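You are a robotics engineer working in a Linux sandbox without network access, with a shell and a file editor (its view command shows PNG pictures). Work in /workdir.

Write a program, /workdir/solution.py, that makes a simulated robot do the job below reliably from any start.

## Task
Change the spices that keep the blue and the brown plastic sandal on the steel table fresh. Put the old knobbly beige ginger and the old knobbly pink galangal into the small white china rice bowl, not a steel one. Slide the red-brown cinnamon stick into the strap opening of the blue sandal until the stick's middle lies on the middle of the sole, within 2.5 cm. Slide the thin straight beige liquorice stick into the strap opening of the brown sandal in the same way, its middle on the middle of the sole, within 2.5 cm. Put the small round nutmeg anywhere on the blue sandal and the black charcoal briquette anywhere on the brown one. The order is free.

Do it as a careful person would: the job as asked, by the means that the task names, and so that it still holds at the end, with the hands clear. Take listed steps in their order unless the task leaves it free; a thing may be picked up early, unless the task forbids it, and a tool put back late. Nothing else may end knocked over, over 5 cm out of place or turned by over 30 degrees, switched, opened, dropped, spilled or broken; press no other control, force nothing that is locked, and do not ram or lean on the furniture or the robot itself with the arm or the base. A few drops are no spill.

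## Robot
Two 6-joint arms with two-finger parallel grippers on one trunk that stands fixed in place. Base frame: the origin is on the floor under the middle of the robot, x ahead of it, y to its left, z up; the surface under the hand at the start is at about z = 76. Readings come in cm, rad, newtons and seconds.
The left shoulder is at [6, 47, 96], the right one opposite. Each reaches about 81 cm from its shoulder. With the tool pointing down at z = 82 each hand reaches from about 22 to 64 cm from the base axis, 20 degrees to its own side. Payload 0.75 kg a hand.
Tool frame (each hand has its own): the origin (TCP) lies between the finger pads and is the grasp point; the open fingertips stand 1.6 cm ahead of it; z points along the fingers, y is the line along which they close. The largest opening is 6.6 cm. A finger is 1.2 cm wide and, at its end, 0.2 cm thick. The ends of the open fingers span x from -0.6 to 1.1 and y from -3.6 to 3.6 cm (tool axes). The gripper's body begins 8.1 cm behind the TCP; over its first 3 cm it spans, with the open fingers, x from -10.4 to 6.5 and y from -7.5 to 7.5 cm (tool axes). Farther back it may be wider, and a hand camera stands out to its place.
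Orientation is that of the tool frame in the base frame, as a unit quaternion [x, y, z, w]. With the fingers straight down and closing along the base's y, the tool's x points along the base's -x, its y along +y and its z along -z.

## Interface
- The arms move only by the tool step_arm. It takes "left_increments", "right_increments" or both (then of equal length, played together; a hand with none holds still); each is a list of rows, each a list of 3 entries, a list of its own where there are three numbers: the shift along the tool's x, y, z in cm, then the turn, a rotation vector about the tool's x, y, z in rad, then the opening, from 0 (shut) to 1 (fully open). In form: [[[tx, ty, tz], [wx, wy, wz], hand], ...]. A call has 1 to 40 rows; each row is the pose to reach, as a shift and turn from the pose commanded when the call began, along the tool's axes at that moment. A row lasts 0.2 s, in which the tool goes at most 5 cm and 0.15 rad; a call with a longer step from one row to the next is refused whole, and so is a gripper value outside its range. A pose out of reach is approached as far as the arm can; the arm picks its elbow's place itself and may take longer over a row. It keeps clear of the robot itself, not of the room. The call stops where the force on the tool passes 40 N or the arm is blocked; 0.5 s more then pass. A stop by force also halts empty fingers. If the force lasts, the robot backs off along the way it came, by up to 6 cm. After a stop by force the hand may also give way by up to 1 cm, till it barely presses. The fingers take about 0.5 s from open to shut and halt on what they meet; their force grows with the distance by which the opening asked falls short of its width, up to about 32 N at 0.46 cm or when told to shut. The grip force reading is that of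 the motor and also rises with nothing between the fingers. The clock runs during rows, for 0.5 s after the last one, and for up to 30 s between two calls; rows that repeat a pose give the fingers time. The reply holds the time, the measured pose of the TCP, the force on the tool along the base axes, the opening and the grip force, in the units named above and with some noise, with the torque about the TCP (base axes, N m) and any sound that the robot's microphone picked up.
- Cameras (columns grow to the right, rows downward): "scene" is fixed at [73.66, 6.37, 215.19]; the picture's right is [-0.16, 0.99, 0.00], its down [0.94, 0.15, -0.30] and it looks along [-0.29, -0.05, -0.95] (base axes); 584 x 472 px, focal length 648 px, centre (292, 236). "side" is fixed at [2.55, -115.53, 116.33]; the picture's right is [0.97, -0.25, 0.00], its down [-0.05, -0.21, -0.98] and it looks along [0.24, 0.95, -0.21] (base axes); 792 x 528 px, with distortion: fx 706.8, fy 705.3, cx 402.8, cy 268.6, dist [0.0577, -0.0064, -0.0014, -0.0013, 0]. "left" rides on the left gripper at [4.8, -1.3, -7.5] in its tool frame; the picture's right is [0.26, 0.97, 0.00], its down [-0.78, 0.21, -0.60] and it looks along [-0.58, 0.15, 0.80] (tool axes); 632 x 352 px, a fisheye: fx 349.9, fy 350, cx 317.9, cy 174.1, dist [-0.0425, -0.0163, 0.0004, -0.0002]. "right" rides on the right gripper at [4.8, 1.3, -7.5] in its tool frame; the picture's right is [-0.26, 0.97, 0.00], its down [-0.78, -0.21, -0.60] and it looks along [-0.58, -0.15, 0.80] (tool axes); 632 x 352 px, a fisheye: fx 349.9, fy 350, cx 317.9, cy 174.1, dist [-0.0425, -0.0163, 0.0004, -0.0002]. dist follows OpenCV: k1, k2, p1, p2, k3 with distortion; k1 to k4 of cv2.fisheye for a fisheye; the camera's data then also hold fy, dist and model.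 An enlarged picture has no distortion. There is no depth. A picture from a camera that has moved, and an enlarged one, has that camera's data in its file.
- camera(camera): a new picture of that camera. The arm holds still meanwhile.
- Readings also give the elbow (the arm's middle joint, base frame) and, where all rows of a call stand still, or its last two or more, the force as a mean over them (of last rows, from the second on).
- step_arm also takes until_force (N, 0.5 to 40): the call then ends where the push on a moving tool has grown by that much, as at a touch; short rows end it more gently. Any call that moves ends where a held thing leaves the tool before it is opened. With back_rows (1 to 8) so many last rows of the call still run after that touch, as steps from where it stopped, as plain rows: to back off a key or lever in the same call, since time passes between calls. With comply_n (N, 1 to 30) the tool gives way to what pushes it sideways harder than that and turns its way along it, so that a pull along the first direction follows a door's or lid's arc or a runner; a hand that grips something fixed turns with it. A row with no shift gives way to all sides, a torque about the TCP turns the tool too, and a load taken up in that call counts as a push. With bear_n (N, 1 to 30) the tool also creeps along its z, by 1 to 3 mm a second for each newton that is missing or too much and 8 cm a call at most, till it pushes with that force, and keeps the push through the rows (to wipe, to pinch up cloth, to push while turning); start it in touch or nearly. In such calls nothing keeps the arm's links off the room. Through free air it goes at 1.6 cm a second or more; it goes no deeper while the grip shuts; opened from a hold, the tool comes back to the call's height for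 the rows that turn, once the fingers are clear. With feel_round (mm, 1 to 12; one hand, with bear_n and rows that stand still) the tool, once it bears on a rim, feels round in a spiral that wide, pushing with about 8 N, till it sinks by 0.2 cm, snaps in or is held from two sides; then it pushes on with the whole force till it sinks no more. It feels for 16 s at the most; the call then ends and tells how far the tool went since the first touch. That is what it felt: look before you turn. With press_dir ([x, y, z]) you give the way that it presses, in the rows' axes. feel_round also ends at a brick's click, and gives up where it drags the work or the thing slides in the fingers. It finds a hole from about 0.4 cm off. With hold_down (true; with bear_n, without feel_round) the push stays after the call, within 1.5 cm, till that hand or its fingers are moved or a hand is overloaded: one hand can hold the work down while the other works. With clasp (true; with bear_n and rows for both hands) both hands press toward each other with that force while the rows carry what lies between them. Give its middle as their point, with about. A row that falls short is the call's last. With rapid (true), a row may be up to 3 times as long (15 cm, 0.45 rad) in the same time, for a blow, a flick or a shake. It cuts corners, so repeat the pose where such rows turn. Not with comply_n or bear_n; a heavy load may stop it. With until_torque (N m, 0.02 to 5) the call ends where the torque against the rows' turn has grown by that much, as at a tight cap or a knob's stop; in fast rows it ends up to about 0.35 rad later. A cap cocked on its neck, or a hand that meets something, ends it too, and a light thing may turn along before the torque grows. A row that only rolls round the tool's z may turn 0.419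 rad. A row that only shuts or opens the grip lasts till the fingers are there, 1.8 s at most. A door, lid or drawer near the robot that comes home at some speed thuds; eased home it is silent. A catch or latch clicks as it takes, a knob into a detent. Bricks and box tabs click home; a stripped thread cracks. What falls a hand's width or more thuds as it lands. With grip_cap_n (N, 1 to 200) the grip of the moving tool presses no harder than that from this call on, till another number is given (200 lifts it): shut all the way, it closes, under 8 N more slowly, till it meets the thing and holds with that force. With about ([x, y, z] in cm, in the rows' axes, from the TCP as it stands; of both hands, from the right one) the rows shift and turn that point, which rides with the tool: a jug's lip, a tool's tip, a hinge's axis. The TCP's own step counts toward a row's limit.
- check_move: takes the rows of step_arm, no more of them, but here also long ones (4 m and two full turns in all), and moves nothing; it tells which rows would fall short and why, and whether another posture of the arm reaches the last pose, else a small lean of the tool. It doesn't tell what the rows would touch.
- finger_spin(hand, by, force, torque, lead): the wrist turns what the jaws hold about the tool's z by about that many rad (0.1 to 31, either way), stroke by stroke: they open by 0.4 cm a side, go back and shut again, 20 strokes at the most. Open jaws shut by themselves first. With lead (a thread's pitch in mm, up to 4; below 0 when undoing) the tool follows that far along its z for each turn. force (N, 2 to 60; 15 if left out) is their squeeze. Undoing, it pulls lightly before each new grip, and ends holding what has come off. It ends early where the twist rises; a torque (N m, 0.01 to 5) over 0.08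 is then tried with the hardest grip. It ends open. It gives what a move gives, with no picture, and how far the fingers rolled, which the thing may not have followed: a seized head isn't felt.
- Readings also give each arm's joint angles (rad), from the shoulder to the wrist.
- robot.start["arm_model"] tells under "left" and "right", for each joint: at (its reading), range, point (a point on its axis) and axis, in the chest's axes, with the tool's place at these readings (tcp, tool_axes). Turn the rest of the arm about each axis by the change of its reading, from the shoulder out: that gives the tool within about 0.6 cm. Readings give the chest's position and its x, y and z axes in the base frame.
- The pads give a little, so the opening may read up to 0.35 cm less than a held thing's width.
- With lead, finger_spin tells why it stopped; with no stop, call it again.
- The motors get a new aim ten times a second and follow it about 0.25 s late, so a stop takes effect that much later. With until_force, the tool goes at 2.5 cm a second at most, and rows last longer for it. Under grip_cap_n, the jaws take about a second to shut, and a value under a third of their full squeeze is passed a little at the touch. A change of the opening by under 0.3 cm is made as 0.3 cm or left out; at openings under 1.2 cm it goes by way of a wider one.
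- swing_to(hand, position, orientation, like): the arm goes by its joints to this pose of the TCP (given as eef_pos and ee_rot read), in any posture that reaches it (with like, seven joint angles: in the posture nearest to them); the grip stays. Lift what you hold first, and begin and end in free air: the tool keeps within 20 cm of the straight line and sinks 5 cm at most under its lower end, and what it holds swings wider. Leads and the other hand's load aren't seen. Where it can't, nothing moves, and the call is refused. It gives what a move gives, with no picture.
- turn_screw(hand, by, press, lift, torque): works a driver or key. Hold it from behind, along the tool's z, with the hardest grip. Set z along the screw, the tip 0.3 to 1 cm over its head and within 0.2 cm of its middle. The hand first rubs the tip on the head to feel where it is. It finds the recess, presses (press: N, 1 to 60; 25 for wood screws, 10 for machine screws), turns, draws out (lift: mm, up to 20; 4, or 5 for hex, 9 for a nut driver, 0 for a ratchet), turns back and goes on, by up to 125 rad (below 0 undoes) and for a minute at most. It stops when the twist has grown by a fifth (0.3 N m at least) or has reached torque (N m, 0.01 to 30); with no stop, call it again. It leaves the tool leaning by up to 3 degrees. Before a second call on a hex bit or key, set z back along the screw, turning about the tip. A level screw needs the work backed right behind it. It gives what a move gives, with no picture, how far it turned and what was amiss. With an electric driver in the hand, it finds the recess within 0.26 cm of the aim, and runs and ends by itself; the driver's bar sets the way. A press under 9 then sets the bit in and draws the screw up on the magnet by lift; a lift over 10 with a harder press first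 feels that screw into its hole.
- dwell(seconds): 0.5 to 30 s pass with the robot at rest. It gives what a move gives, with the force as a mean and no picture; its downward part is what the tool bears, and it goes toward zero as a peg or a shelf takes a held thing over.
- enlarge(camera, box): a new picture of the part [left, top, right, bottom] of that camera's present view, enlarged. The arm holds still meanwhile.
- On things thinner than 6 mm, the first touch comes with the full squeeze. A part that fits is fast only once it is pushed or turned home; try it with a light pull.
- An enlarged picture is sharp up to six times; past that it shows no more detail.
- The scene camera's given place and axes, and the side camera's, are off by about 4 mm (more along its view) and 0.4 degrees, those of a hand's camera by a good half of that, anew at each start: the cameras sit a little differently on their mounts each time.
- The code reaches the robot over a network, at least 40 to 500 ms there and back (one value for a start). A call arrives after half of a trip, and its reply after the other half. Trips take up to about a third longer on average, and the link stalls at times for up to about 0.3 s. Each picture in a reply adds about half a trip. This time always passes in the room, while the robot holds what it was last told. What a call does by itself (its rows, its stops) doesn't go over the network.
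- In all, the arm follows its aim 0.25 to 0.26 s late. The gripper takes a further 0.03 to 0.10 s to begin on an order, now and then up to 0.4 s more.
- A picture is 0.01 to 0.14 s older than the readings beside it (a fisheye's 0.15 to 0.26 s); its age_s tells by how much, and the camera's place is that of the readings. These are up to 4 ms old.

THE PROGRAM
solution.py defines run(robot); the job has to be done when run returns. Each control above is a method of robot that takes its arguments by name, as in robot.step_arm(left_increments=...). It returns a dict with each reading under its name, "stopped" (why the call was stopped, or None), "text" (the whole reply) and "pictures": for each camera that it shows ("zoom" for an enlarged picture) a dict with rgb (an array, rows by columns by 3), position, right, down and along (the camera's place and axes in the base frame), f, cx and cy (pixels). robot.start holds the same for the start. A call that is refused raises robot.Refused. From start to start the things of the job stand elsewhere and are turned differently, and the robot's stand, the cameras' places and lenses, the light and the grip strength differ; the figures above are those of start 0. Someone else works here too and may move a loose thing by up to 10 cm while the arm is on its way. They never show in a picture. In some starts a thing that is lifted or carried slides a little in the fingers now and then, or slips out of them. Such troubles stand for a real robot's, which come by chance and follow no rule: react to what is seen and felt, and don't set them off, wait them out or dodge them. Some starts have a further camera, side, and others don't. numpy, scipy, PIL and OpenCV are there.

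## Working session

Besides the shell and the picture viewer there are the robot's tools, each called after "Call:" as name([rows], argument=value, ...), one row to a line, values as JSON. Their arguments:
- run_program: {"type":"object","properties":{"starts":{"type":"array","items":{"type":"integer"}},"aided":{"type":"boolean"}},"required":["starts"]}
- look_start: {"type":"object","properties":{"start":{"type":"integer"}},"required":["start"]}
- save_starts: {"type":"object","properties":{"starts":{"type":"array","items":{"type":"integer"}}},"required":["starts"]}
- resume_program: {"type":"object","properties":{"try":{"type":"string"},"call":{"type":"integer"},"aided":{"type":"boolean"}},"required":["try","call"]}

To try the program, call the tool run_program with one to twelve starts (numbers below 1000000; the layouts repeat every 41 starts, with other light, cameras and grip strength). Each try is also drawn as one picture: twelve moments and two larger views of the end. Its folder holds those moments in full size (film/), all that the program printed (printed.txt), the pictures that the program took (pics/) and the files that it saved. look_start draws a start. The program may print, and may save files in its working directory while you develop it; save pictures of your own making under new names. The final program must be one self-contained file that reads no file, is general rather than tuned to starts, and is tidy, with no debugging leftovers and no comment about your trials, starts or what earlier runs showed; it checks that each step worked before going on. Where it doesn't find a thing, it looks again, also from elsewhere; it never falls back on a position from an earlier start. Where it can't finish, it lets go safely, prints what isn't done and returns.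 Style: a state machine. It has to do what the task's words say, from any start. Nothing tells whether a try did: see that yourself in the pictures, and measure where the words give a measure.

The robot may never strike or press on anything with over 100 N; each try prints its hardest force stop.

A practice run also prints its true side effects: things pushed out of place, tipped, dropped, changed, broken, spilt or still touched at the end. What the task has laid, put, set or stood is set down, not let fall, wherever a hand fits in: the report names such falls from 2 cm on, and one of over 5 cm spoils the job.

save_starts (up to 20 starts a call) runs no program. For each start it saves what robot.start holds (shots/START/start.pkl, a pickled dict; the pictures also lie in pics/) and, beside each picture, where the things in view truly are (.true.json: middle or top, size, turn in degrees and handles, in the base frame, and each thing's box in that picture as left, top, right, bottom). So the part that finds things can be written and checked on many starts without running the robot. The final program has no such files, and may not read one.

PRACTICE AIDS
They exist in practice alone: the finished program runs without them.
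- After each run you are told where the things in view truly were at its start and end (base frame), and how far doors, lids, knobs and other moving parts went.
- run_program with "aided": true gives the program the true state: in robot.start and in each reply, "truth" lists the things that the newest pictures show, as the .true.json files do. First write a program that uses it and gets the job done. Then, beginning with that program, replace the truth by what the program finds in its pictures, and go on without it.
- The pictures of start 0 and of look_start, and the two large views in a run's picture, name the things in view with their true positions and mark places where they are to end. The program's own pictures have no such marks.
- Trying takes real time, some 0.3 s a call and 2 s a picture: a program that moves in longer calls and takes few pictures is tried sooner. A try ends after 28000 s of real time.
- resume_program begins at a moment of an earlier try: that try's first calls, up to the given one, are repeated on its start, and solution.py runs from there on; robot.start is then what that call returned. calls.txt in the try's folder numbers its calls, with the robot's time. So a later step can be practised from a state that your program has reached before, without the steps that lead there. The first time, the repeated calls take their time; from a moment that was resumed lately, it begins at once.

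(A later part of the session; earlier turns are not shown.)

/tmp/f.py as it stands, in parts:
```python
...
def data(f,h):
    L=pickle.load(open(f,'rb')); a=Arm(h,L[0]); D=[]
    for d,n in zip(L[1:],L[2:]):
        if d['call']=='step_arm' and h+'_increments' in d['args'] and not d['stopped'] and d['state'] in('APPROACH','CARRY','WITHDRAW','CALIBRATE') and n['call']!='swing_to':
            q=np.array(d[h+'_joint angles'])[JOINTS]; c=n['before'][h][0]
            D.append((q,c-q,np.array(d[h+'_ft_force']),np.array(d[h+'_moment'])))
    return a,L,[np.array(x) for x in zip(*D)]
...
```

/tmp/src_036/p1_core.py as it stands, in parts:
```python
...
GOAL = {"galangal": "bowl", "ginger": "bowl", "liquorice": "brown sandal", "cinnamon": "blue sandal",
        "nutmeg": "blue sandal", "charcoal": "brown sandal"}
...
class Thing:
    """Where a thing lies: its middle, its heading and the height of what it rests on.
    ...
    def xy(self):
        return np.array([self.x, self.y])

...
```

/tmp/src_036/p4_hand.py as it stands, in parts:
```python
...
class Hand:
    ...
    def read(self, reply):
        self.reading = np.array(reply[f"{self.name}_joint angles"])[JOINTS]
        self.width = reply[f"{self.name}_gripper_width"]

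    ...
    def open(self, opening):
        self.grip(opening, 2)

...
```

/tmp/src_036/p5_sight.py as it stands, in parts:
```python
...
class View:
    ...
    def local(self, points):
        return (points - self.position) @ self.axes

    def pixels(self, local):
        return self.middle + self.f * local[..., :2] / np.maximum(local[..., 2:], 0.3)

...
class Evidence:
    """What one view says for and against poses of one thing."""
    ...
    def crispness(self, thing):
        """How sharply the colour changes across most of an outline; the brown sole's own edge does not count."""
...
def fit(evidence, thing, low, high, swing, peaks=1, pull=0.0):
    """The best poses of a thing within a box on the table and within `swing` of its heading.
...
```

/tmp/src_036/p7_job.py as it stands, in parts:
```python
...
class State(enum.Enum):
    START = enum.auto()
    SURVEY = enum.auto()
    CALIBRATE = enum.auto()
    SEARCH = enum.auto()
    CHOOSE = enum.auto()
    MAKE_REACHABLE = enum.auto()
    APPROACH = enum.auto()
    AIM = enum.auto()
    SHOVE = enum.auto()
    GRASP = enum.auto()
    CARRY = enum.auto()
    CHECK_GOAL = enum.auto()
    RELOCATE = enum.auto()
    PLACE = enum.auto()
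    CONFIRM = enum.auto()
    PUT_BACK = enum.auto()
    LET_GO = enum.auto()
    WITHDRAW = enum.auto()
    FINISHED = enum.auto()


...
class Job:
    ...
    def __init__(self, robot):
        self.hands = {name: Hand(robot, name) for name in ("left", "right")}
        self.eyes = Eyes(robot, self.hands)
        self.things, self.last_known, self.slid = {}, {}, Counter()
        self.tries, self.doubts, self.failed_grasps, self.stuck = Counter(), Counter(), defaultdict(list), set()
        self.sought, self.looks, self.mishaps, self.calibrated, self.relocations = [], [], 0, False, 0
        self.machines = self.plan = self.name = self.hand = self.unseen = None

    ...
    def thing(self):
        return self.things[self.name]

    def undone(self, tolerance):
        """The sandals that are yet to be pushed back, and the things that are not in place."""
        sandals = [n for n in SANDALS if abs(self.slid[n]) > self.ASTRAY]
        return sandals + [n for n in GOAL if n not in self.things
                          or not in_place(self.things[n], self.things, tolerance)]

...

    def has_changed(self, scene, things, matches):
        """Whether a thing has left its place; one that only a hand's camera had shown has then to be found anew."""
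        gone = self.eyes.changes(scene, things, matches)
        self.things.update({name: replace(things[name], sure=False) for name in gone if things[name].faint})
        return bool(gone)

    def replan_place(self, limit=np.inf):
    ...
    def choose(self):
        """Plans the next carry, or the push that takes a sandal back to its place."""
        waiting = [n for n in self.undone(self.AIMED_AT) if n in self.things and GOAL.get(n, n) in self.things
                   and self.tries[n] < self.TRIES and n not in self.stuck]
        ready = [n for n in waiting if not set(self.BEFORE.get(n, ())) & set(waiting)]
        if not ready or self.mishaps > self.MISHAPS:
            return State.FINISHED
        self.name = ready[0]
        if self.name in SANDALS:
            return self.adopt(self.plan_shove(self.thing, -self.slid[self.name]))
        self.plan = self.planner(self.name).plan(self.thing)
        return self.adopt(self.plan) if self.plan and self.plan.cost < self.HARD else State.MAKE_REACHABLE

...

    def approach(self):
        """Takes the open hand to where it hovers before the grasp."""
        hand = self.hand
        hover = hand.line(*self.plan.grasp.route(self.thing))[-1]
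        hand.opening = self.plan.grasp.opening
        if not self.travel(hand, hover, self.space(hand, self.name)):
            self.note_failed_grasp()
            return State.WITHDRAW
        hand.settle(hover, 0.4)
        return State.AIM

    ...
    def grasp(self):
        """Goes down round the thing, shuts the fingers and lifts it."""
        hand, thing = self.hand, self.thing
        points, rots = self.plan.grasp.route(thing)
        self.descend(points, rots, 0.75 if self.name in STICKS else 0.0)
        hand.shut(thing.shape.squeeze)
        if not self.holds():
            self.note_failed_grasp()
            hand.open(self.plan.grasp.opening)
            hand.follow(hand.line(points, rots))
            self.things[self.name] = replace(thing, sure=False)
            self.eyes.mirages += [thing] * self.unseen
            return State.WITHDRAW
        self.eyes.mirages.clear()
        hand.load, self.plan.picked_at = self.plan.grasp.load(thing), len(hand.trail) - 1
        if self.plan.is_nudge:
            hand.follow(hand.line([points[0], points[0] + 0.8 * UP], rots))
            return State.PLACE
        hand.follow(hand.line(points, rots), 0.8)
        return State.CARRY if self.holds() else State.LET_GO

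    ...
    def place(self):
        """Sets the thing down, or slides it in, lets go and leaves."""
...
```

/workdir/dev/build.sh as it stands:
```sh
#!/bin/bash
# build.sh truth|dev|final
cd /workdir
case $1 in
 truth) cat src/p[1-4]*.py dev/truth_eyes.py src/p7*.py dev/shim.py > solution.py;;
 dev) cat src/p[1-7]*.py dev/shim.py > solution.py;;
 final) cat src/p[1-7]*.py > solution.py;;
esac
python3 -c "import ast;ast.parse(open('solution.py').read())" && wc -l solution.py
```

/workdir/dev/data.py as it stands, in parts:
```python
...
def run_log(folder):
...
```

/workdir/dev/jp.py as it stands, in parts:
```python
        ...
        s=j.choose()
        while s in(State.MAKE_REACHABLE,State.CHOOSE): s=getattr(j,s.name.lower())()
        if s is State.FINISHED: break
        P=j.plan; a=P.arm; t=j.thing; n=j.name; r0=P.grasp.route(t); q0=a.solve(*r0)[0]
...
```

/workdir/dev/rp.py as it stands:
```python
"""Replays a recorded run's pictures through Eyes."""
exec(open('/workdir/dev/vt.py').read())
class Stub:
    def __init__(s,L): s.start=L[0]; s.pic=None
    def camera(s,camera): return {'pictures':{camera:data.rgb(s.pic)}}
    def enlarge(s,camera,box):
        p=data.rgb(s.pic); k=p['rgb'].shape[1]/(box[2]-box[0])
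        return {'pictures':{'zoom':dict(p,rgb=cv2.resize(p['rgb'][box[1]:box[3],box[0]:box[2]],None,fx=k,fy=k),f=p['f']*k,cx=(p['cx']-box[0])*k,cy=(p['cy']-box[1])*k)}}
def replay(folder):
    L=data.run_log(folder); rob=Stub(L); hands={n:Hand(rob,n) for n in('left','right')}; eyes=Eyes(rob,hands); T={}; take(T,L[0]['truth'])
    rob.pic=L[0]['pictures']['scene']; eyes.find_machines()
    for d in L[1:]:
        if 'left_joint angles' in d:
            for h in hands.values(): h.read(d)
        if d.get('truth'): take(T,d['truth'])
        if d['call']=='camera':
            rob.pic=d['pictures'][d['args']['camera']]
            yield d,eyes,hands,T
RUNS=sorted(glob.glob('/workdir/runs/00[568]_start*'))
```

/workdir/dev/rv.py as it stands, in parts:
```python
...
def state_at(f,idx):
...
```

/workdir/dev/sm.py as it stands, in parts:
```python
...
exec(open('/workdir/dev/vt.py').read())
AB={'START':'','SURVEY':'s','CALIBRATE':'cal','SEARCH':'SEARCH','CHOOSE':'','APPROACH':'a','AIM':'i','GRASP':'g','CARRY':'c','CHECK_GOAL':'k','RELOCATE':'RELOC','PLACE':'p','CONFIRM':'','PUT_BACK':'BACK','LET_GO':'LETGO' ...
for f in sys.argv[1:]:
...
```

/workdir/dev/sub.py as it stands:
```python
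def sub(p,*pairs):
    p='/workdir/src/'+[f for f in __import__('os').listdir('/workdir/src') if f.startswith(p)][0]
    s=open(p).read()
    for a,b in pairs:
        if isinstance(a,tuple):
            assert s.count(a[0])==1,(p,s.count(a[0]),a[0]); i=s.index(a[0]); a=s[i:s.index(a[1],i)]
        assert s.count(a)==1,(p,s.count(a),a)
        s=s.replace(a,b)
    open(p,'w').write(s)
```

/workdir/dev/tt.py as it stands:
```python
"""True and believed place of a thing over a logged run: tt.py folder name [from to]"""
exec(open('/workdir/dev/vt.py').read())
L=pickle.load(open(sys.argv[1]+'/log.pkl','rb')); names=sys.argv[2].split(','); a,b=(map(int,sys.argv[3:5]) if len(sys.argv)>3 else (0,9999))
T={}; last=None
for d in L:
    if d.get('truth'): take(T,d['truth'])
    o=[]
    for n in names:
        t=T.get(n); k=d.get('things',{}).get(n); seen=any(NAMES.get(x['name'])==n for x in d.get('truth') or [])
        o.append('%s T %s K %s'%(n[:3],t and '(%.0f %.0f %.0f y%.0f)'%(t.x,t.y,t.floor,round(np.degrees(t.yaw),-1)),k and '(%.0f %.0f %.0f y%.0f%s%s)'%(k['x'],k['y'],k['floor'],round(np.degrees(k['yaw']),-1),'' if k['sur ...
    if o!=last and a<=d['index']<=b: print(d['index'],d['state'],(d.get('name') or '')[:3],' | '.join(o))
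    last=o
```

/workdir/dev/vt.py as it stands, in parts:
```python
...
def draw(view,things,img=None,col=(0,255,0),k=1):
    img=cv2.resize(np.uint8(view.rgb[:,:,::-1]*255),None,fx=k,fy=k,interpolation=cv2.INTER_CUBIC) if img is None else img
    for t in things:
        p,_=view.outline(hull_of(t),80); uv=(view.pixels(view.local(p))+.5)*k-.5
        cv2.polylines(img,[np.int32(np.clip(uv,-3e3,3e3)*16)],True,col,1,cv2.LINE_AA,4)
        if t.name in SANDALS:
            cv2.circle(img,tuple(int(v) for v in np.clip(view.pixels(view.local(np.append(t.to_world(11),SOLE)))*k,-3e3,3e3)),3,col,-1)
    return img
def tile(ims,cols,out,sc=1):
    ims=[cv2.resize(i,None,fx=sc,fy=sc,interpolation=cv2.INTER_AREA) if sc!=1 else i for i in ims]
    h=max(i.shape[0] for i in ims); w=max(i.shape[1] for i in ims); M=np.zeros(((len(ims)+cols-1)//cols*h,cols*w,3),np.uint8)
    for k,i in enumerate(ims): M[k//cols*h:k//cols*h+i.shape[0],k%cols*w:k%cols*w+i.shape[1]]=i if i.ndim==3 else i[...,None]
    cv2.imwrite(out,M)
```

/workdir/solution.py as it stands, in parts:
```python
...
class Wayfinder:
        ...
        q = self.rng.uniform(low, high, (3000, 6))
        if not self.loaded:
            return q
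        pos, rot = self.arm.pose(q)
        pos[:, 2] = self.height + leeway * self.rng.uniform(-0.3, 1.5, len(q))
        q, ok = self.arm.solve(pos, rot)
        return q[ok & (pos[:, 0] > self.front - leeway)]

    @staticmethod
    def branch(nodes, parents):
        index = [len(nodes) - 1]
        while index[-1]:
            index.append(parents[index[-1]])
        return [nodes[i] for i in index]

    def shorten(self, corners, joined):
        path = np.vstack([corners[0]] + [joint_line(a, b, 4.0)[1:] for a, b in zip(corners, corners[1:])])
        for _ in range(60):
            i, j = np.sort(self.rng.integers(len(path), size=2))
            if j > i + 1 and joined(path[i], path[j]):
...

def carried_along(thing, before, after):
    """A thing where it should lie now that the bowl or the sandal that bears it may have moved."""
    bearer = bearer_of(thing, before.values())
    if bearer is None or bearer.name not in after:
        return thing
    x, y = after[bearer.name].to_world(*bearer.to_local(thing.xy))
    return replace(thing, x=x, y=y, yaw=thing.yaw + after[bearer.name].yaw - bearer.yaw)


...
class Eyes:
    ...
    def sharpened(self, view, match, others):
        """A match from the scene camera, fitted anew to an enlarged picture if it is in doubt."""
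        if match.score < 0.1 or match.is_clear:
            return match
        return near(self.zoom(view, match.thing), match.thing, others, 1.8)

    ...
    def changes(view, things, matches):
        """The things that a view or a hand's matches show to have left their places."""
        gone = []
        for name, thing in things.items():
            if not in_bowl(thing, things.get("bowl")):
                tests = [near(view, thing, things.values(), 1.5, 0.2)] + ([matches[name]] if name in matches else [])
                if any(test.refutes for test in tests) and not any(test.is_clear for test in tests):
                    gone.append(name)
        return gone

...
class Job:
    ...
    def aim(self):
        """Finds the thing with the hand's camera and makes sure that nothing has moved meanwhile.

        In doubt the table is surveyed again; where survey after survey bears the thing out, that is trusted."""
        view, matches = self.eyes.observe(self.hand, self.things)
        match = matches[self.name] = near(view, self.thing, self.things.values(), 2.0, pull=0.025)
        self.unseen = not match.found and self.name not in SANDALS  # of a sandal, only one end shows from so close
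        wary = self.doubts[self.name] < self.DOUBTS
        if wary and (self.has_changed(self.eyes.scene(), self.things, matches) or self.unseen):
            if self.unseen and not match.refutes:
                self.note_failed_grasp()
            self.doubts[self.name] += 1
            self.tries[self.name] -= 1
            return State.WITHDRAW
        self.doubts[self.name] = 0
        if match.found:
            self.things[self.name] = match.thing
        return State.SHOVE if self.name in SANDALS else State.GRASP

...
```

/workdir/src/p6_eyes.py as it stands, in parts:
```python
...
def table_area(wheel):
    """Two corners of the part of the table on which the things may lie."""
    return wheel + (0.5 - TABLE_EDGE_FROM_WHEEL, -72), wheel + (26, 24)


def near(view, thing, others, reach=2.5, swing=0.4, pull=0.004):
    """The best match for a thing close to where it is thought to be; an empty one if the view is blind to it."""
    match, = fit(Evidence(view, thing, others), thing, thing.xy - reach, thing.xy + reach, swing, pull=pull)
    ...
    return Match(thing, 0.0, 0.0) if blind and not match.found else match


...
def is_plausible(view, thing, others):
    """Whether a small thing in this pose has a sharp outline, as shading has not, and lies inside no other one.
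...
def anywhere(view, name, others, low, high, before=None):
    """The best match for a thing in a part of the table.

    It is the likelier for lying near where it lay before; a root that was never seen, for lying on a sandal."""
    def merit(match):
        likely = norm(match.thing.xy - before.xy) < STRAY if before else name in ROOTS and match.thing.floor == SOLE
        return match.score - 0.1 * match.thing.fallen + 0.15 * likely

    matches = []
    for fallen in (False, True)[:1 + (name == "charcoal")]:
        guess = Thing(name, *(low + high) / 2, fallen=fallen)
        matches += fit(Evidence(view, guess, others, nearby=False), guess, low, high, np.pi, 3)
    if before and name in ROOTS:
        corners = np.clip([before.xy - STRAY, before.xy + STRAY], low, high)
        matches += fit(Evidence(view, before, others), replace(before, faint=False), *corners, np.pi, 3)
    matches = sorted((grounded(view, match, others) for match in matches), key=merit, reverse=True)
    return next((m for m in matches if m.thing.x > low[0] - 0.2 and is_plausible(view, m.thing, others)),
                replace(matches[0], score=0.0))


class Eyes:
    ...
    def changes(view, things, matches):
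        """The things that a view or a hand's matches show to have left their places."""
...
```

```bash
cd /workdir; cat > /tmp/q.py <<'E'
exec(open('/workdir/dev/rv.py').read().split("if __name__")[0])
f='/workdir/runs/038_start1338'
L=data.run_log(f)
print([(d['index'],d['call'],d['state']) for d in L[:21]])
d,eyes,hands,K,T,v=state_at(f,19)
k=K['charcoal']; print(k)
t=T['charcoal']
for x in (k,t):
    m=near(v,x,K.values()); print(m.thing.xy,m.thing.fallen,'score %.2f seen %.2f q %.2f'%(m.score,m.seen,m.quality), Evidence(v,m.thing,K.values()).crispness(m.thing))
E=Evidence(v,Thing('charcoal',55,-10),K.values(),nearby=False).image
img=np.uint8(np.clip(np.dstack([E[...,0]*100,E[...,1]*255,E[...,1]*255]),0,255))
a=draw(v,K.values()); c=v.pixels(v.local(np.array([52,-12,78.]))).astype(int)
cv2.imwrite('/workdir/view/a.png',np.vstack([cv2.resize(x[max(c[1]-110,0):c[1]+110,max(c[0]-200,0):c[0]+200],None,fx=2,fy=2) for x in (a,img)]))
E
python3 /tmp/q.py
```

```text
[(0, 'start', None), (1, 'camera', 'START'), (2, 'swing_to', 'START'), (3, 'step_arm', 'START'), (4, 'swing_to', 'START'), (5, 'step_arm', 'START'), (6, 'camera', 'START'), (7, 'camera', 'SURVEY'), (8, 'enlarge', 'SURVEY'), (9, 'step_arm', 'CALIBRATE'), (10, 'camera', 'CALIBRATE'), (11, 'step_arm', 'CALIBRATE'), (12, 'camera', 'CALIBRATE'), (13, 'step_arm', 'CALIBRATE'), (14, 'step_arm', 'CALIBRATE'), (15, 'camera', 'CALIBRATE'), (16, 'step_arm', 'CALIBRATE'), (17, 'camera', 'CALIBRATE'), (18, 'step_arm', 'CALIBRATE'), (19, 'camera', 'SURVEY'), (20, 'enlarge', 'SURVEY')]
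Thing(name='charcoal', x=np.float64(63.930000000000014), y=np.float64(-36.76), yaw=np.float64(0.020943951023931984), floor=76.0, fallen=True, sure=True, faint=False)
[ 64.11 -36.7 ] True score 0.38 seen 0.48 q 0.80 0.7087894
[49.65  8.8 ] False score 0.28 seen 0.47 q 0.58 0.40549582
```

View /workdir/view/a.png

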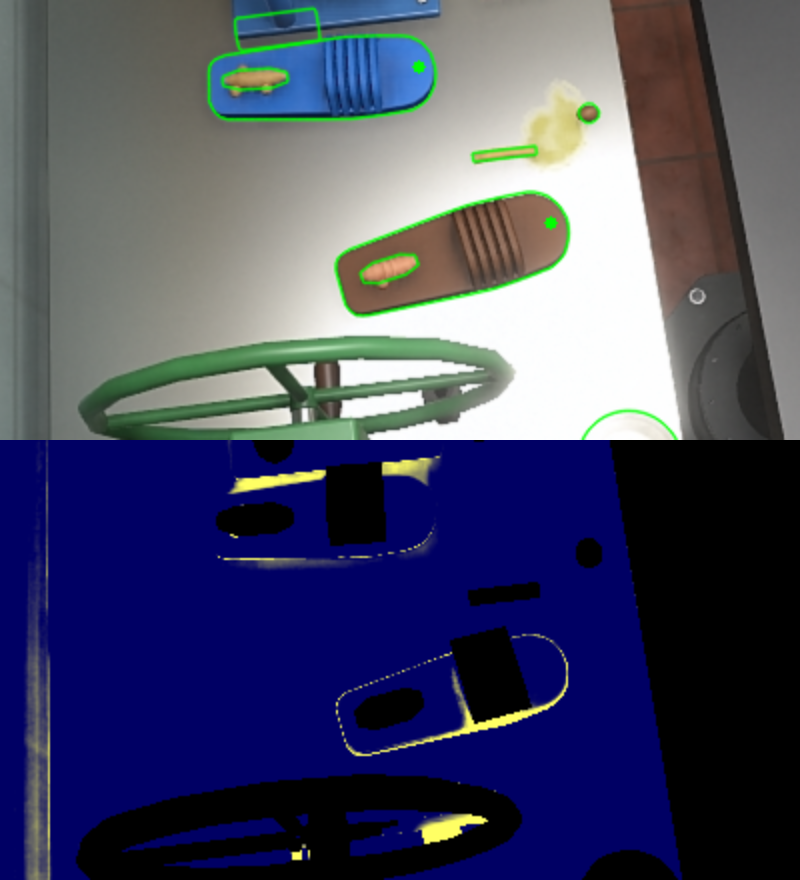

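```bash
cd /workdir; python3 - <<'E'
exec(open('/workdir/dev/sub.py').read())
sub('p6',('''    It is the likelier for lying near where it lay before; a root that was never seen, for lying on a sandal."""
''','''    It is the likelier for lying near where it lay before; a root that was never seen, for lying on a sandal.
    A strip of shadow looks like a fallen briquette, so one that was not seen before has to show plainly."""
'''),('''        return match.score - 0.1 * match.thing.fallen + 0.15 * likely

''','''        return match.score - 0.1 * match.thing.fallen + 0.15 * likely

    def is_credible(match):
        is_shadow = match.thing.fallen and not before and match.score < 0.55
        return match.thing.x > low[0] - 0.2 and not is_shadow and is_plausible(view, match.thing, others)

'''),('''    return next((m for m in matches if m.thing.x > low[0] - 0.2 and is_plausible(view, m.thing, others)),
                replace(matches[0], score=0.0))
''','''    return next(filter(is_credible, matches), replace(matches[0], score=0.0))
'''))
sub('p7',('''    MAKE_REACHABLE = enum.auto()
''','''    MAKE_REACHABLE = enum.auto()
    RECONSIDER = enum.auto()
'''),('''        self.tries, self.doubts, self.failed_grasps, self.stuck = Counter(), Counter(), defaultdict(list), set()
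''','''        self.tries, self.doubts, self.failed_grasps = Counter(), Counter(), defaultdict(list)
        self.stuck, self.reconsidered = set(), set()
'''),('''    def has_changed(self, scene, things, matches):
        """Whether a thing has left its place; one that only a hand's camera had shown has then to be found anew."""
        gone = self.eyes.changes(scene, things, matches)
        self.things.update({name: replace(things[name], sure=False) for name in gone if things[name].faint})
        return bool(gone)
''','''    def seek_anew(self, name, elsewhere):
        """Gives up the belief that a thing lies where it was seen; the scene camera may be told to leave that out."""
        self.things[name] = replace(self.things[name], sure=False)
        if elsewhere:
            self.eyes.mirages.append(self.things[name])

    def has_changed(self, scene, things, matches):
        """Whether a thing has left its place.

        It is sought anew if only a hand's camera had shown it, and elsewhere if two more surveys have not helped."""
        gone = self.eyes.changes(scene, things, matches)
        for name in gone:
            is_mirage = name in GOAL and self.doubts[self.name] == 2
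            if is_mirage or things[name].faint:
                self.seek_anew(name, elsewhere=is_mirage)
        return bool(gone)
'''),('''        if not ready or self.mishaps > self.MISHAPS:
            return State.FINISHED
''','''        if self.mishaps > self.MISHAPS:
            return State.FINISHED
        if not ready:
            return State.RECONSIDER
'''),('''    def approach(self):
''','''    def reconsider(self):
        """Before a thing is given up, it is sought once more: what passed for it may have been something else."""
        names = set(self.undone(self.TOLERANCE)) & set(self.things) & set(GOAL) - self.reconsidered
        for name in names:
            self.seek_anew(name, elsewhere=True)
            self.tries[name] = min(self.tries[name], self.TRIES - 2)
        self.reconsidered |= names
        self.stuck.clear()
        return State.SURVEY if names else State.FINISHED

    def approach(self):
'''),('''            self.things[self.name] = replace(thing, sure=False)
            self.eyes.mirages += [thing] * self.unseen
''','''            self.seek_anew(self.name, elsewhere=self.unseen)
'''))
E
sed -i "s/'MAKE_REACHABLE':'REACH'}/'MAKE_REACHABLE':'REACH','RECONSIDER':''}/" dev/sm.py
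sed -i "s/while s in(State.MAKE_REACHABLE,State.CHOOSE)/while s in(State.MAKE_REACHABLE,State.CHOOSE)/; s/if s is State.FINISHED: break/if s in(State.FINISHED,State.RECONSIDER): break/" dev/jp.py
dev/build.sh dev; awk 'length>120' src/*.py; cat dev/sa.py; cat /tmp/sa_new.txt | tail -20
```

```text
2418 solution.py
"""Survey of saved starts: sa.py [ids...]; things hidden from the scene camera are left out."""
exec(open('/workdir/dev/rp.py').read())
from multiprocessing import Pool
cv2.setNumThreads(1)
def setup(i):
    s,T,hub=shot(i); rob=Stub([s]); hands={n:Hand(rob,n) for n in('left','right')}; eyes=Eyes(rob,hands)
    rob.pic=dict(s['pictures']['scene'],file='/workdir/shots/%d/pics/000_scene.png'%i); ok=eyes.find_machines()
    return eyes,T,hub
def one(i):
    eyes,T,hub=setup(i); F=eyes.survey({}); v=eyes.scene(); o=''
    if hub is not None and norm(hub-eyes.wheel)>1.6: o+=' wheel:%.1f'%norm(hub-eyes.wheel)
    for n,t in T.items():
        m=near(v,t,T.values(),1.5,.2)
        if n not in F:
            if m.seen>.4: o+=' %s:none(q%.2f s%.2f)'%(n[:3],m.quality,m.seen)
            continue
        e=norm(F[n].xy-t.xy); a=abs(wrap(F[n].yaw-t.yaw,2*np.pi if n in SANDALS else np.pi)) if n in SANDALS+STICKS+ROOTS else 0
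        if e>1.7 or a>.25: o+=' %s:WRONG %.1f/%d(q%.2f s%.2f)'%(n[:3],e,np.degrees(a),m.quality,m.seen)
        elif m.seen>.6 and m.quality<.62: o+=' %s:weak%.2f'%(n[:3],m.quality)
    return i,o
if __name__=='__main__':
    ids=[int(a) for a in sys.argv[1:]] or sorted(int(i) for i in os.listdir('/workdir/shots'))
    with Pool(2) as p:
        for i,o in p.imap(one,ids):
            if o: print(i,o,flush=True)
0  wheel:1.9 cin:WRONG 1.7/0(q0.96 s0.39) nut:WRONG 1.7/0(q0.93 s0.76)
21  cha:none(q0.50 s0.82)
23  nut:WRONG 35.4/0(q0.00 s0.00)
35  cin:WRONG 67.3/88(q0.33 s0.11)
40  wheel:5.1
83  nut:WRONG 11.8/0(q0.00 s0.00)
87  nut:WRONG 21.0/0(q0.65 s0.18)
98  wheel:1.9 bow:WRONG 2.2/0(q0.92 s0.60) gal:WRONG 1.9/2(q0.96 s1.00) liq:WRONG 1.8/0(q0.95 s1.00) cha:WRONG 1.9/0(q0.98 s1.00) blu:WRONG 1.8/0(q0.97 s0.95) bro:WRONG 1.8/0(q0.94 s0.85)
100  nut:weak0.61
107  wheel:1.7
109  gin:weak0.61
131  bow:none(q0.46 s0.44)
140  bow:none(q0.66 s0.45)
166  bow:weak0.62
```

```bash
cd /workdir; grep -n "is_shadow\|seek_anew\|RECONSIDER" src/*.py | cut -c1-150; rm -rf /tmp/src_039; cp -r src /tmp/src_039
# variant without the shadow rule, to exercise the refutation path
dev/build.sh dev; sed -i 's/not before and match.score < 0.55/not before and match.score < 0.0/' solution.py; grep -c "match.score < 0.0" solution.py
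```

```text
src/p6_eyes.py:118:        is_shadow = match.thing.fallen and not before and match.score < 0.55
src/p6_eyes.py:119:        return match.thing.x > low[0] - 0.2 and not is_shadow and is_plausible(view, match.thing, others)
src/p7_job.py:14:    RECONSIDER = enum.auto()
src/p7_job.py:191:    def seek_anew(self, name, elsewhere):
src/p7_job.py:205:                self.seek_anew(name, elsewhere=is_mirage)
src/p7_job.py:305:            return State.RECONSIDER
src/p7_job.py:331:            self.seek_anew(name, elsewhere=True)
src/p7_job.py:391:            self.seek_anew(self.name, elsewhere=self.unseen)
2418 solution.py
1
```

Call:
run_program(starts=[1338], aided=true)

```text
start 1338: the program ran to its end; ended at 817 s after 359 calls; force stops 0; side effects: none; picture: runs/039_start1338/film.png
truly, at the start (base frame, cm): ginger piece middle [67.9, -31.7, 78.8], turned -2.0 degrees; green-flowered rice bowl middle [32.8, 16.0, 78.8], turned 3.0 degrees; galangal piece middle [55.0, -7.4, 78.9], turned 10.0 degrees; cinnamon piece middle [37.9, -40.5, 76.5], turned -180.0 degrees; plastic sandal middle [60.7, -31.5, 79.0], turned 178.0 degrees; liquorice piece middle [41.2, -20.1, 76.5], turned 180.0 degrees; plastic sandal middle [48.0, -8.9, 79.0], turned -170.0 degrees; nutmeg middle [31.3, -23.6, 76.9], turned 1.0 degrees; charcoal briquette middle [50.7, 7.3, 80.5], turned -146.0 degrees; ice shaver spiked plate middle [58.4, -49.0, 106.5], turned to 0.0 degrees (shut 0.0, open 360.0); ice shaver clamp middle [58.4, -49.0, 119.4], slid to 0.0 (shut 0.0, open 8.5); sugar cane press wheel middle [61.4, 10.0, 103.4], turned to 0.0 degrees (shut 0.0, open 360.0); ice shaver wheel middle [58.4, -62.4, 116.0], turned to 0.0 degrees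 (shut 0.0, open 360.0); sugar cane press upper roller middle [61.4, 23.0, 105.5], turned to 0.0 degrees (shut 0.0, open 360.0); green-flowered soup bowl middle [56.9, -49.0, 81.1], turned 90.0 degrees; sugar cane press lower roller middle [61.4, 23.0, 96.8], turned to -0.0 degrees (shut 0.0, open 360.0)
truly, at the end (base frame, cm): ginger piece middle [31.4, 15.7, 79.3], turned 75.0 degrees; green-flowered rice bowl middle [32.8, 16.0, 78.8], turned 3.0 degrees; galangal piece middle [33.6, 15.6, 77.7], turned -135.0 degrees; cinnamon piece middle [60.8, -31.6, 78.3], turned 178.0 degrees; plastic sandal middle [60.7, -31.5, 79.0], turned 178.0 degrees; liquorice piece middle [48.2, -8.5, 78.3], turned 10.0 degrees; plastic sandal middle [47.9, -9.0, 79.0], turned -170.0 degrees; nutmeg middle [68.5, -31.9, 78.7], turned 135.0 degrees; charcoal briquette middle [56.1, -7.7, 79.5], turned 149.0 degrees; ice shaver spiked plate middle [58.4, -49.0, 106.5], turned to 0.0 degrees (shut 0.0, open 360.0); ice shaver clamp middle [58.4, -49.0, 119.4], slid to 0.0 (shut 0.0, open 8.5); green-flowered soup bowl middle [56.9, -49.0, 81.1], turned 90.0 degrees; glass mug middle [51.6, 23.0, 82.2], turned -180.0 degrees; ice shaver wheel middle [58.4, -62.4, 116.0], turned to 0.0 degrees (shut 0.0, open 360.0); sugar cane press upper roller middle [61.4, 23.0, 105.5], turned to 0.0 degrees (shut 0.0, open 360.0); sugar cane press lower roller middle [61.4, 23.0, 96.8], turned to -0.0 degrees (shut 0.0, open 360.0)
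truly, parts that move: ice shaver spiked plate turns from 0 (shut) to 360 (open) degrees: 0 at the start, 0 to 0 on the way, 0 at the end; ice shaver clamp slides from 0 (shut) to 85 (open) mm: 0 at the start, 0 to 0 on the way, 0 at the end; sugar cane press wheel turns from 0 (shut) to 360 (open) degrees: 0 at the start, 0 to 0 on the way, 0 at the end; ice shaver wheel turns from 0 (shut) to 360 (open) degrees: 0 at the start, 0 to 0 on the way, 0 at the end; sugar cane press upper roller turns from 0 (shut) to 360 (open) degrees: 0 at the start, 0 to 0 on the way, 0 at the end; sugar cane press lower roller turns from 0 (shut) to 360 (open) degrees: -0 at the start, -0 to -0 on the way, -0 at the end
all six things are in place
```

```bash
cd /workdir; python3 dev/sm.py runs/039_* | cut -c1-900; python3 dev/tt.py runs/039_start1338 charcoal
```

```text
039_start1338 scals | 20 gal:r6.6* ais | 29 gal:r6.5 ais | 36 gal:r6.5 ais | 45 gal:r6.6 ais | 52 gal:r6.6* aigckRELOCckps | 85 gal:r6.4* ais | 94 gal:r6.4* ais | 103 gal:r6.4* ais | 112 gal:r6.4* ais | 121 gal:r6.4* aigckps | 151 gal:l2.4 aigckps | 177 gin:r5.1 aigckps | 202 liq:r2.9 aigckps | 234 cin:r3.4 aigckps | 269 nut:r1.1 aigckps | 297 cha:MAKE_REACHABLE REACH | 297 cha:RECONSIDER sSEARCHs | 307 cha:r5.5 aigckps | 333 cha:r0.3 aigckps | 359 cha:RECONSIDER 
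    moved:  [197 PLACE gin gal 0.8]
    sticks [[-0.4, -0.4], [-0.1, 0.1]] belief [[-0.3, -0.6], [0.1, 0.0]] on sole [-3.7, -3.6] bowl [0.9, 1.4]
0 None  cha T (51 7 76 y-150) K None
9 CALIBRATE  cha T (51 7 76 y-150) K (64 -37 76 y0)
298 SURVEY cha cha T (51 7 76 y-150) K (64 -37 76 y0 ?)
301 SEARCH cha cha T (51 7 76 y-150) K None
304 WITHDRAW cha cha T (51 7 76 y-150) K (53 8 76 y10 faint)
313 GRASP cha cha T (51 7 76 y-150) K (54 9 76 y10 faint)
316 GRASP cha cha T (52 6 76 y-160) K (54 9 76 y10 faint)
317 GRASP cha cha T (49 4 80 y-160) K (54 9 76 y10 faint)
318 CARRY cha cha T (46 -22 86 y-140) K (54 9 76 y10 faint)
319 CARRY cha cha T (57 -15 82 y-100) K (54 9 76 y10 faint)
322 PLACE cha cha T (56 -11 78 y-100) K (54 9 76 y10 faint)
327 PLACE cha cha T (56 -12 78 y-100) K (54 9 76 y10 faint)
328 PLACE cha cha T (57 -18 75 y-170) K (55 -6 78 y80 ?)
334 APPROACH cha cha T (57 -18 75 y-170) K (55 -16 76 y-80)
337 GRASP cha cha T (57 -18 75 y-170) K (56 -16 76 y-80)
341 GRASP cha cha T (57 -19 81 y-170) K (56 -16 76 y-80)
342 CARRY cha cha T (55 -9 83 y150) K (56 -16 76 y-80)
345 PLACE cha cha T (56 -8 78 y150) K (56 -16 76 y-80)
347 PLACE cha cha T (56 -8 77 y150) K (56 -16 76 y-80)
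348 PLACE cha cha T (56 -8 78 y150) K (56 -16 76 y-80)
349 PLACE cha cha T (56 -8 77 y150) K (56 -16 76 y-80)
354 PLACE cha cha T (56 -8 77 y150) K (55 -7 78 y60 ?)
356 WITHDRAW cha cha T (56 -8 77 y150) K (55 -7 78 y60)
```

```bash
cd /workdir; dev/build.sh dev; cat > /tmp/q.py <<'E'
exec(open('/workdir/dev/rv.py').read().split("if __name__")[0])
f='/workdir/runs/039_start1338'
L=data.run_log(f)
print([(d['index'],d['call'],d['state'],d['args'].get('camera')) for d in L[297:314] if d['call'] in('camera','enlarge')])
ims=[]
for i in [d['index'] for d in L[297:314] if d['call']=='camera' and d['args']['camera']!='scene']+[d['index'] for d in L[20:30] if d['call']=='camera' and d['args']['camera']!='scene']:
    d,eyes,hands,K,T,v=state_at(f,i); oth=[t for t in K.values() if t.name!='charcoal']
    if i>200:
        ms=[near(v,x,oth,3,np.pi/2) for x in (T['charcoal'],Thing('charcoal',53,8,.2,fallen=True))]
        print(i,[(m.thing.xy.round(1),m.thing.fallen,round(m.score,2),round(m.seen,2)) for m in ms])
        ims.append(draw(v,[ms[0].thing],draw(v,[ms[1].thing],col=(0,0,255))))
        E=Evidence(v,T['charcoal'],oth).image; ims.append(np.uint8(np.clip(np.dstack([E[...,0]*100,E[...,1]*255,E[...,1]*255]),0,255)))
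    else:
        print(i,{k[:3]:'%.2f/%.2f'%(x.quality,x.seen) for k in K for x in [near(v,K[k],K.values(),2,.2)] if x.seen>.2})
        ims.append(draw(v,K.values()))
        E=Evidence(v,K['galangal'],K.values()).image; ims.append(np.uint8(np.clip(np.dstack([E[...,0]*100,E[...,1]*255,E[...,1]*255]),0,255)))
tile(ims,2,'/workdir/view/a.png',.55)
E
python3 /tmp/q.py
```

```text
2418 solution.py
[(297, 'enlarge', 'SURVEY', 'scene'), (298, 'camera', 'SURVEY', 'scene'), (299, 'enlarge', 'SURVEY', 'scene'), (300, 'enlarge', 'SURVEY', 'scene'), (301, 'camera', 'SEARCH', 'scene'), (303, 'camera', 'SEARCH', 'left'), (306, 'camera', 'SURVEY', 'scene'), (307, 'enlarge', 'SURVEY', 'scene'), (311, 'camera', 'AIM', 'right'), (312, 'camera', 'AIM', 'scene')]
303 [(array([49.7,  8. ]), False, np.float32(0.58), np.float32(0.61)), (array([52.8,  8.4]), True, np.float32(0.62), np.float32(0.74))]
311 [(array([50.5,  8.5]), False, np.float32(0.55), np.float32(0.66)), (array([54.7,  9.1]), True, np.float32(0.43), np.float32(0.76))]
23 {'bro': '0.98/0.53', 'gal': '0.95/0.92'}
```

View /workdir/view/a.png

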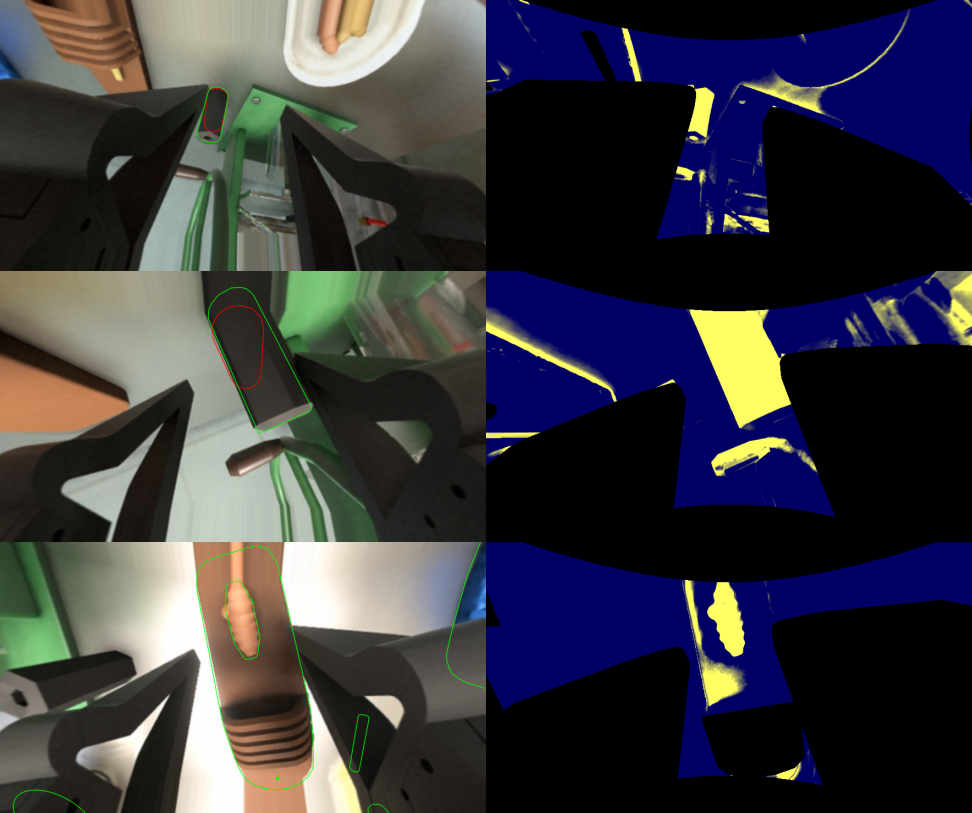

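```bash
cd /workdir; cat > /tmp/q.py <<'E'
exec(open('/workdir/dev/rv.py').read().split("if __name__")[0])
f='/workdir/runs/039_start1338'
L=data.run_log(f)
ims=[]
for i in [d['index'] for d in L[:125] if d['call']=='camera' and d['args']['camera']=='scene' and d['state'] in('AIM','CHECK_GOAL','SURVEY') and d['things']][:9]:
    d,eyes,hands,K,T,v=state_at(f,i)
    print(i,d['state'],{k[:3]:'%.2f/%.2f'%(x.quality,x.seen) for k in K for x in [near(v,K[k],K.values(),1.5,.2)] if x.seen>.2 and x.quality<.7})
    if d['state']=='AIM' and not ims:
        c=v.pixels(v.local(np.array([45,0,78.]))).astype(int)
        ims=[x[max(c[1]-150,0):c[1]+150,max(c[0]-150,0):c[0]+150] for x in (np.uint8(v.rgb[...,::-1]*255),draw(v,K.values()))]
d,eyes,hands,K,T,v=state_at(f,303); oth=[t for t in K.values() if t.name!='charcoal']
low,high=table_area(eyes.wheel)
for fallen in (False,True):
    g=Thing('charcoal',*(low+high)/2,fallen=fallen)
    print([(m.thing.xy.round(1).tolist(),round(float(m.score),2)) for m in fit(Evidence(v,g,oth,nearby=False),g,low,high,np.pi,3)])
cv2.imwrite('/workdir/view/a.png',cv2.resize(np.hstack(ims),None,fx=1.5,fy=1.5))
E
python3 /tmp/q.py
```

```text
19 SURVEY {'bow': '0.24/0.65'}
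24 AIM {'bow': '0.24/0.65'}
28 SURVEY {'bow': '0.26/0.65'}
32 AIM {'bow': '0.24/0.65'}
35 SURVEY {'bow': '0.25/0.65'}
41 AIM {'bow': '0.24/0.65'}
44 SURVEY {'bow': '0.25/0.65'}
48 AIM {'bow': '0.24/0.65'}
51 SURVEY {'bow': '0.25/0.65'}
[([49.5, 8.2], 0.44), ([52.0, 8.5], 0.39), ([48.5, 8.0], 0.26)]
[([52.7, 8.5], 0.55), ([58.1, 9.4], 0.34), ([51.4, 5.7], 0.19)]
```

View /workdir/view/a.png

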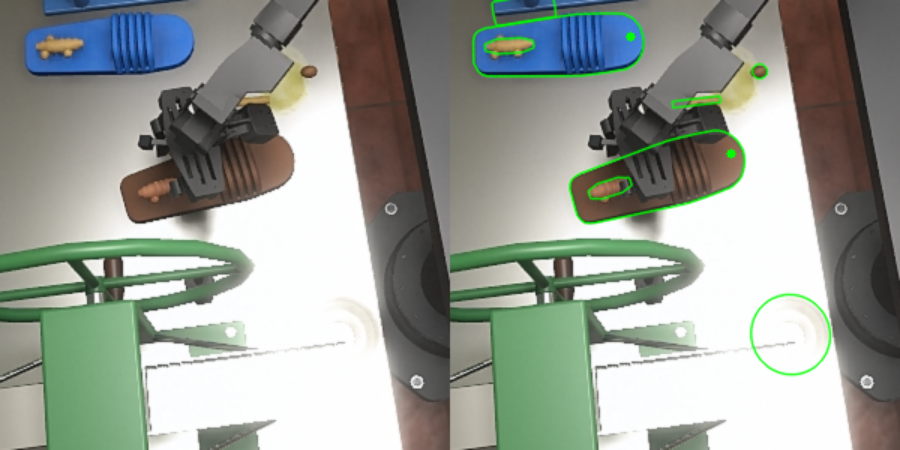

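```bash
cd /workdir; cat > /tmp/q.py <<'E'
import glob,multiprocessing as mp
exec(open('/workdir/dev/rv.py').read().split("if __name__")[0])
cv2.setNumThreads(1)
def one(f):
    out=[]
    try:
        L=data.run_log(f)
        for i in [d['index'] for d in L if d['state']=='AIM' and d['call']=='camera' and d['args']['camera']!='scene' and d.get('name')=='charcoal']:
            d,eyes,hands,K,T,v=state_at(f,i); k=K['charcoal']
            a=near(v,k,K.values(),2.0,pull=.025); b=near(v,replace(k,fallen=not k.fallen),K.values(),5.0,np.pi/2)
            t=T.get('charcoal')
            out.append((round(float(b.quality-a.quality),2),f.split('/')[-1],i,'Kfallen' if k.fallen else '',t and round(t.floor),'faint'*k.faint,'a %.2f/%.2f b %.2f/%.2f'%(a.quality,a.seen,b.quality,b.seen)))
    except Exception as e: out.append((9,f,repr(e)[:50]))
    return out
fs=[os.path.dirname(p) for p in sorted(glob.glob('/workdir/runs/0[23]*/log.pkl'))]
with mp.Pool(2) as p: R=[r for o in p.imap(one,fs) for r in o]
print(len(fs),len(R),sum(r[0]==9 for r in R))
R=sorted((r for r in R if r[0]!=9),key=lambda r:-r[0])
for r in R[:10]+[r for r in R[10:] if r[3]]: print(*r)
print(np.percentile([r[0] for r in R],(10,50,90)))
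E
time python3 /tmp/q.py
```

```text
39 45 0
0.26 039_start1338 311 Kfallen 76 faint a 0.59/0.68 b 0.85/0.66
-0.04 038_start1333 162  76 faint a 0.97/1.00 b 0.92/0.43
-0.06 032_start1235 336  76  a 0.56/0.36 b 0.49/0.52
-0.07 025_start144 169  76  a 0.93/1.00 b 0.85/0.55
-0.08 037_start1327 149  76  a 0.65/0.37 b 0.56/0.31
-0.28 025_start156 211  76  a 0.80/0.35 b 0.53/0.15
-0.28 032_start1256 179  76  a 1.00/1.00 b 0.72/0.58
-0.3 036_start1322 195  76  a 0.83/0.63 b 0.53/0.69
-0.32 037_start1329 162  76  a 0.85/0.56 b 0.53/0.63
-0.33 028_start36 199  76  a 0.86/0.34 b 0.53/0.34
-0.4 039_start1338 335 Kfallen 75  a 0.69/0.69 b 0.29/0.86
[-0.87 -0.47 -0.16]
real	0m11.972s
user	0m18.939s
sys	0m1.435s
```

```bash
cd /workdir; python3 - <<'E'
exec(open('/workdir/dev/sub.py').read())
sub('p6',('''        return match.score - 0.1 * match.thing.fallen + 0.15 * likely
''','''        return match.score - (0.1 if before else 0.2) * match.thing.fallen + 0.15 * likely
'''),('''def carried_along(thing, before, after):
''','''def other_posture(view, match, others):
    """A briquette upright instead of fallen, or the reverse, if that fits a view clearly better; else None."""
    other = near(view, replace(match.thing, fallen=not match.thing.fallen), others, 5.0, np.pi / 2)
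    return other.thing if other.is_clear and other.quality > match.quality + 0.15 else None


def carried_along(thing, before, after):
'''),('''    @staticmethod
    def changes(view, things, matches):
        """The things that a view or a hand's matches show to have left their places."""
''','''    def changes(self, view, things, matches):
        """The things that the scene camera's view or a hand's matches show to have left their places."""
'''),('''                tests = [near(view, thing, things.values(), 1.5, 0.2)] + ([matches[name]] if name in matches else [])
''','''                match = near(view, thing, things.values(), 1.5, 0.2)
                tests = [self.sharpened(view, match, things.values()) if match.refutes else match]
                tests += [matches[name]] if name in matches else []
'''))
sub('p7',('''        self.unseen = not match.found and''','''        if self.name == "charcoal" and (self.thing.faint or self.thing.fallen):  # from one side both look alike
            corrected = other_posture(view, match, self.things.values())
            if corrected:
                self.things[self.name] = replace(corrected, faint=True)
                return State.WITHDRAW
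        self.unseen = not match.found and'''))
E
awk 'length>120' src/*.py
# variant without the shadow rule and with the old weak prior, to exercise both fallbacks
dev/build.sh dev; sed -i 's/not before and match.score < 0.55/not before and match.score < 0.0/; s/(0.1 if before else 0.2) \* match/0.1 * match/' solution.py; grep -c "match.score < 0.0\|score - 0.1 \* match" solution.py
```

```text
2430 solution.py
2
```

Call:
run_program(starts=[1338], aided=true)

```text
start 1338: the program ran to its end; ended at 548 s after 242 calls; force stops 0; side effects: none; picture: runs/040_start1338/film.png
truly, at the start (base frame, cm): ginger piece middle [67.9, -31.7, 78.8], turned -2.0 degrees; green-flowered rice bowl middle [32.8, 16.0, 78.8], turned 3.0 degrees; galangal piece middle [55.0, -7.4, 78.9], turned 10.0 degrees; cinnamon piece middle [37.9, -40.5, 76.5], turned -180.0 degrees; plastic sandal middle [60.7, -31.5, 79.0], turned 178.0 degrees; liquorice piece middle [41.2, -20.1, 76.5], turned 180.0 degrees; plastic sandal middle [48.0, -8.9, 79.0], turned -170.0 degrees; nutmeg middle [31.3, -23.6, 76.9], turned 1.0 degrees; charcoal briquette middle [50.7, 7.3, 80.5], turned -146.0 degrees; ice shaver spiked plate middle [58.4, -49.0, 106.5], turned to 0.0 degrees (shut 0.0, open 360.0); ice shaver clamp middle [58.4, -49.0, 119.4], slid to 0.0 (shut 0.0, open 8.5); sugar cane press wheel middle [61.4, 10.0, 103.4], turned to 0.0 degrees (shut 0.0, open 360.0); ice shaver wheel middle [58.4, -62.4, 116.0], turned to 0.0 degrees (shut 0.0, open 360.0); sugar cane press upper roller middle [61.4, 23.0, 105.5], turned to 0.0 degrees (shut 0.0, open 360.0); green-flowered soup bowl middle [56.9, -49.0, 81.1], turned 90.0 degrees; sugar cane press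 lower roller middle [61.4, 23.0, 96.8], turned to -0.0 degrees (shut 0.0, open 360.0)
truly, at the end (base frame, cm): ginger piece middle [32.1, 16.4, 79.8], turned 88.0 degrees; green-flowered rice bowl middle [32.8, 16.0, 78.8], turned 3.0 degrees; galangal piece middle [33.1, 16.0, 77.7], turned -146.0 degrees; cinnamon piece middle [61.3, -30.8, 78.3], turned 178.0 degrees; plastic sandal middle [61.0, -31.0, 79.0], turned 180.0 degrees; liquorice piece middle [48.5, -8.7, 78.3], turned 9.0 degrees; plastic sandal middle [48.0, -9.0, 79.0], turned -170.0 degrees; nutmeg middle [69.2, -30.5, 78.7], turned 155.0 degrees; charcoal briquette middle [56.4, -7.5, 82.3], turned 154.0 degrees; ice shaver spiked plate middle [58.4, -49.0, 106.5], turned to 0.0 degrees (shut 0.0, open 360.0); ice shaver clamp middle [58.4, -49.0, 119.4], slid to 0.0 (shut 0.0, open 8.5); green-flowered soup bowl middle [56.9, -49.0, 81.1], turned 90.0 degrees; glass mug middle [51.6, 23.0, 82.2], turned -180.0 degrees; ice shaver wheel middle [58.4, -62.4, 116.0], turned to 0.0 degrees (shut 0.0, open 360.0); sugar cane press upper roller middle [61.4, 23.0, 105.5], turned to 0.0 degrees (shut 0.0, open 360.0); sugar cane press lower roller middle [61.4, 23.0, 96.8], turned to -0.0 degrees (shut 0.0, open 360.0)
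truly, parts that move: ice shaver spiked plate turns from 0 (shut) to 360 (open) degrees: 0 at the start, 0 to 0 on the way, 0 at the end; ice shaver clamp slides from 0 (shut) to 85 (open) mm: 0 at the start, 0 to 0 on the way, 0 at the end; sugar cane press wheel turns from 0 (shut) to 360 (open) degrees: 0 at the start, 0 to 0 on the way, 0 at the end; ice shaver wheel turns from 0 (shut) to 360 (open) degrees: 0 at the start, 0 to 0 on the way, 0 at the end; sugar cane press upper roller turns from 0 (shut) to 360 (open) degrees: 0 at the start, 0 to 0 on the way, 0 at the end; sugar cane press lower roller turns from 0 (shut) to 360 (open) degrees: -0 at the start, -0 to -0 on the way, -0 at the end
all six things are in place
```

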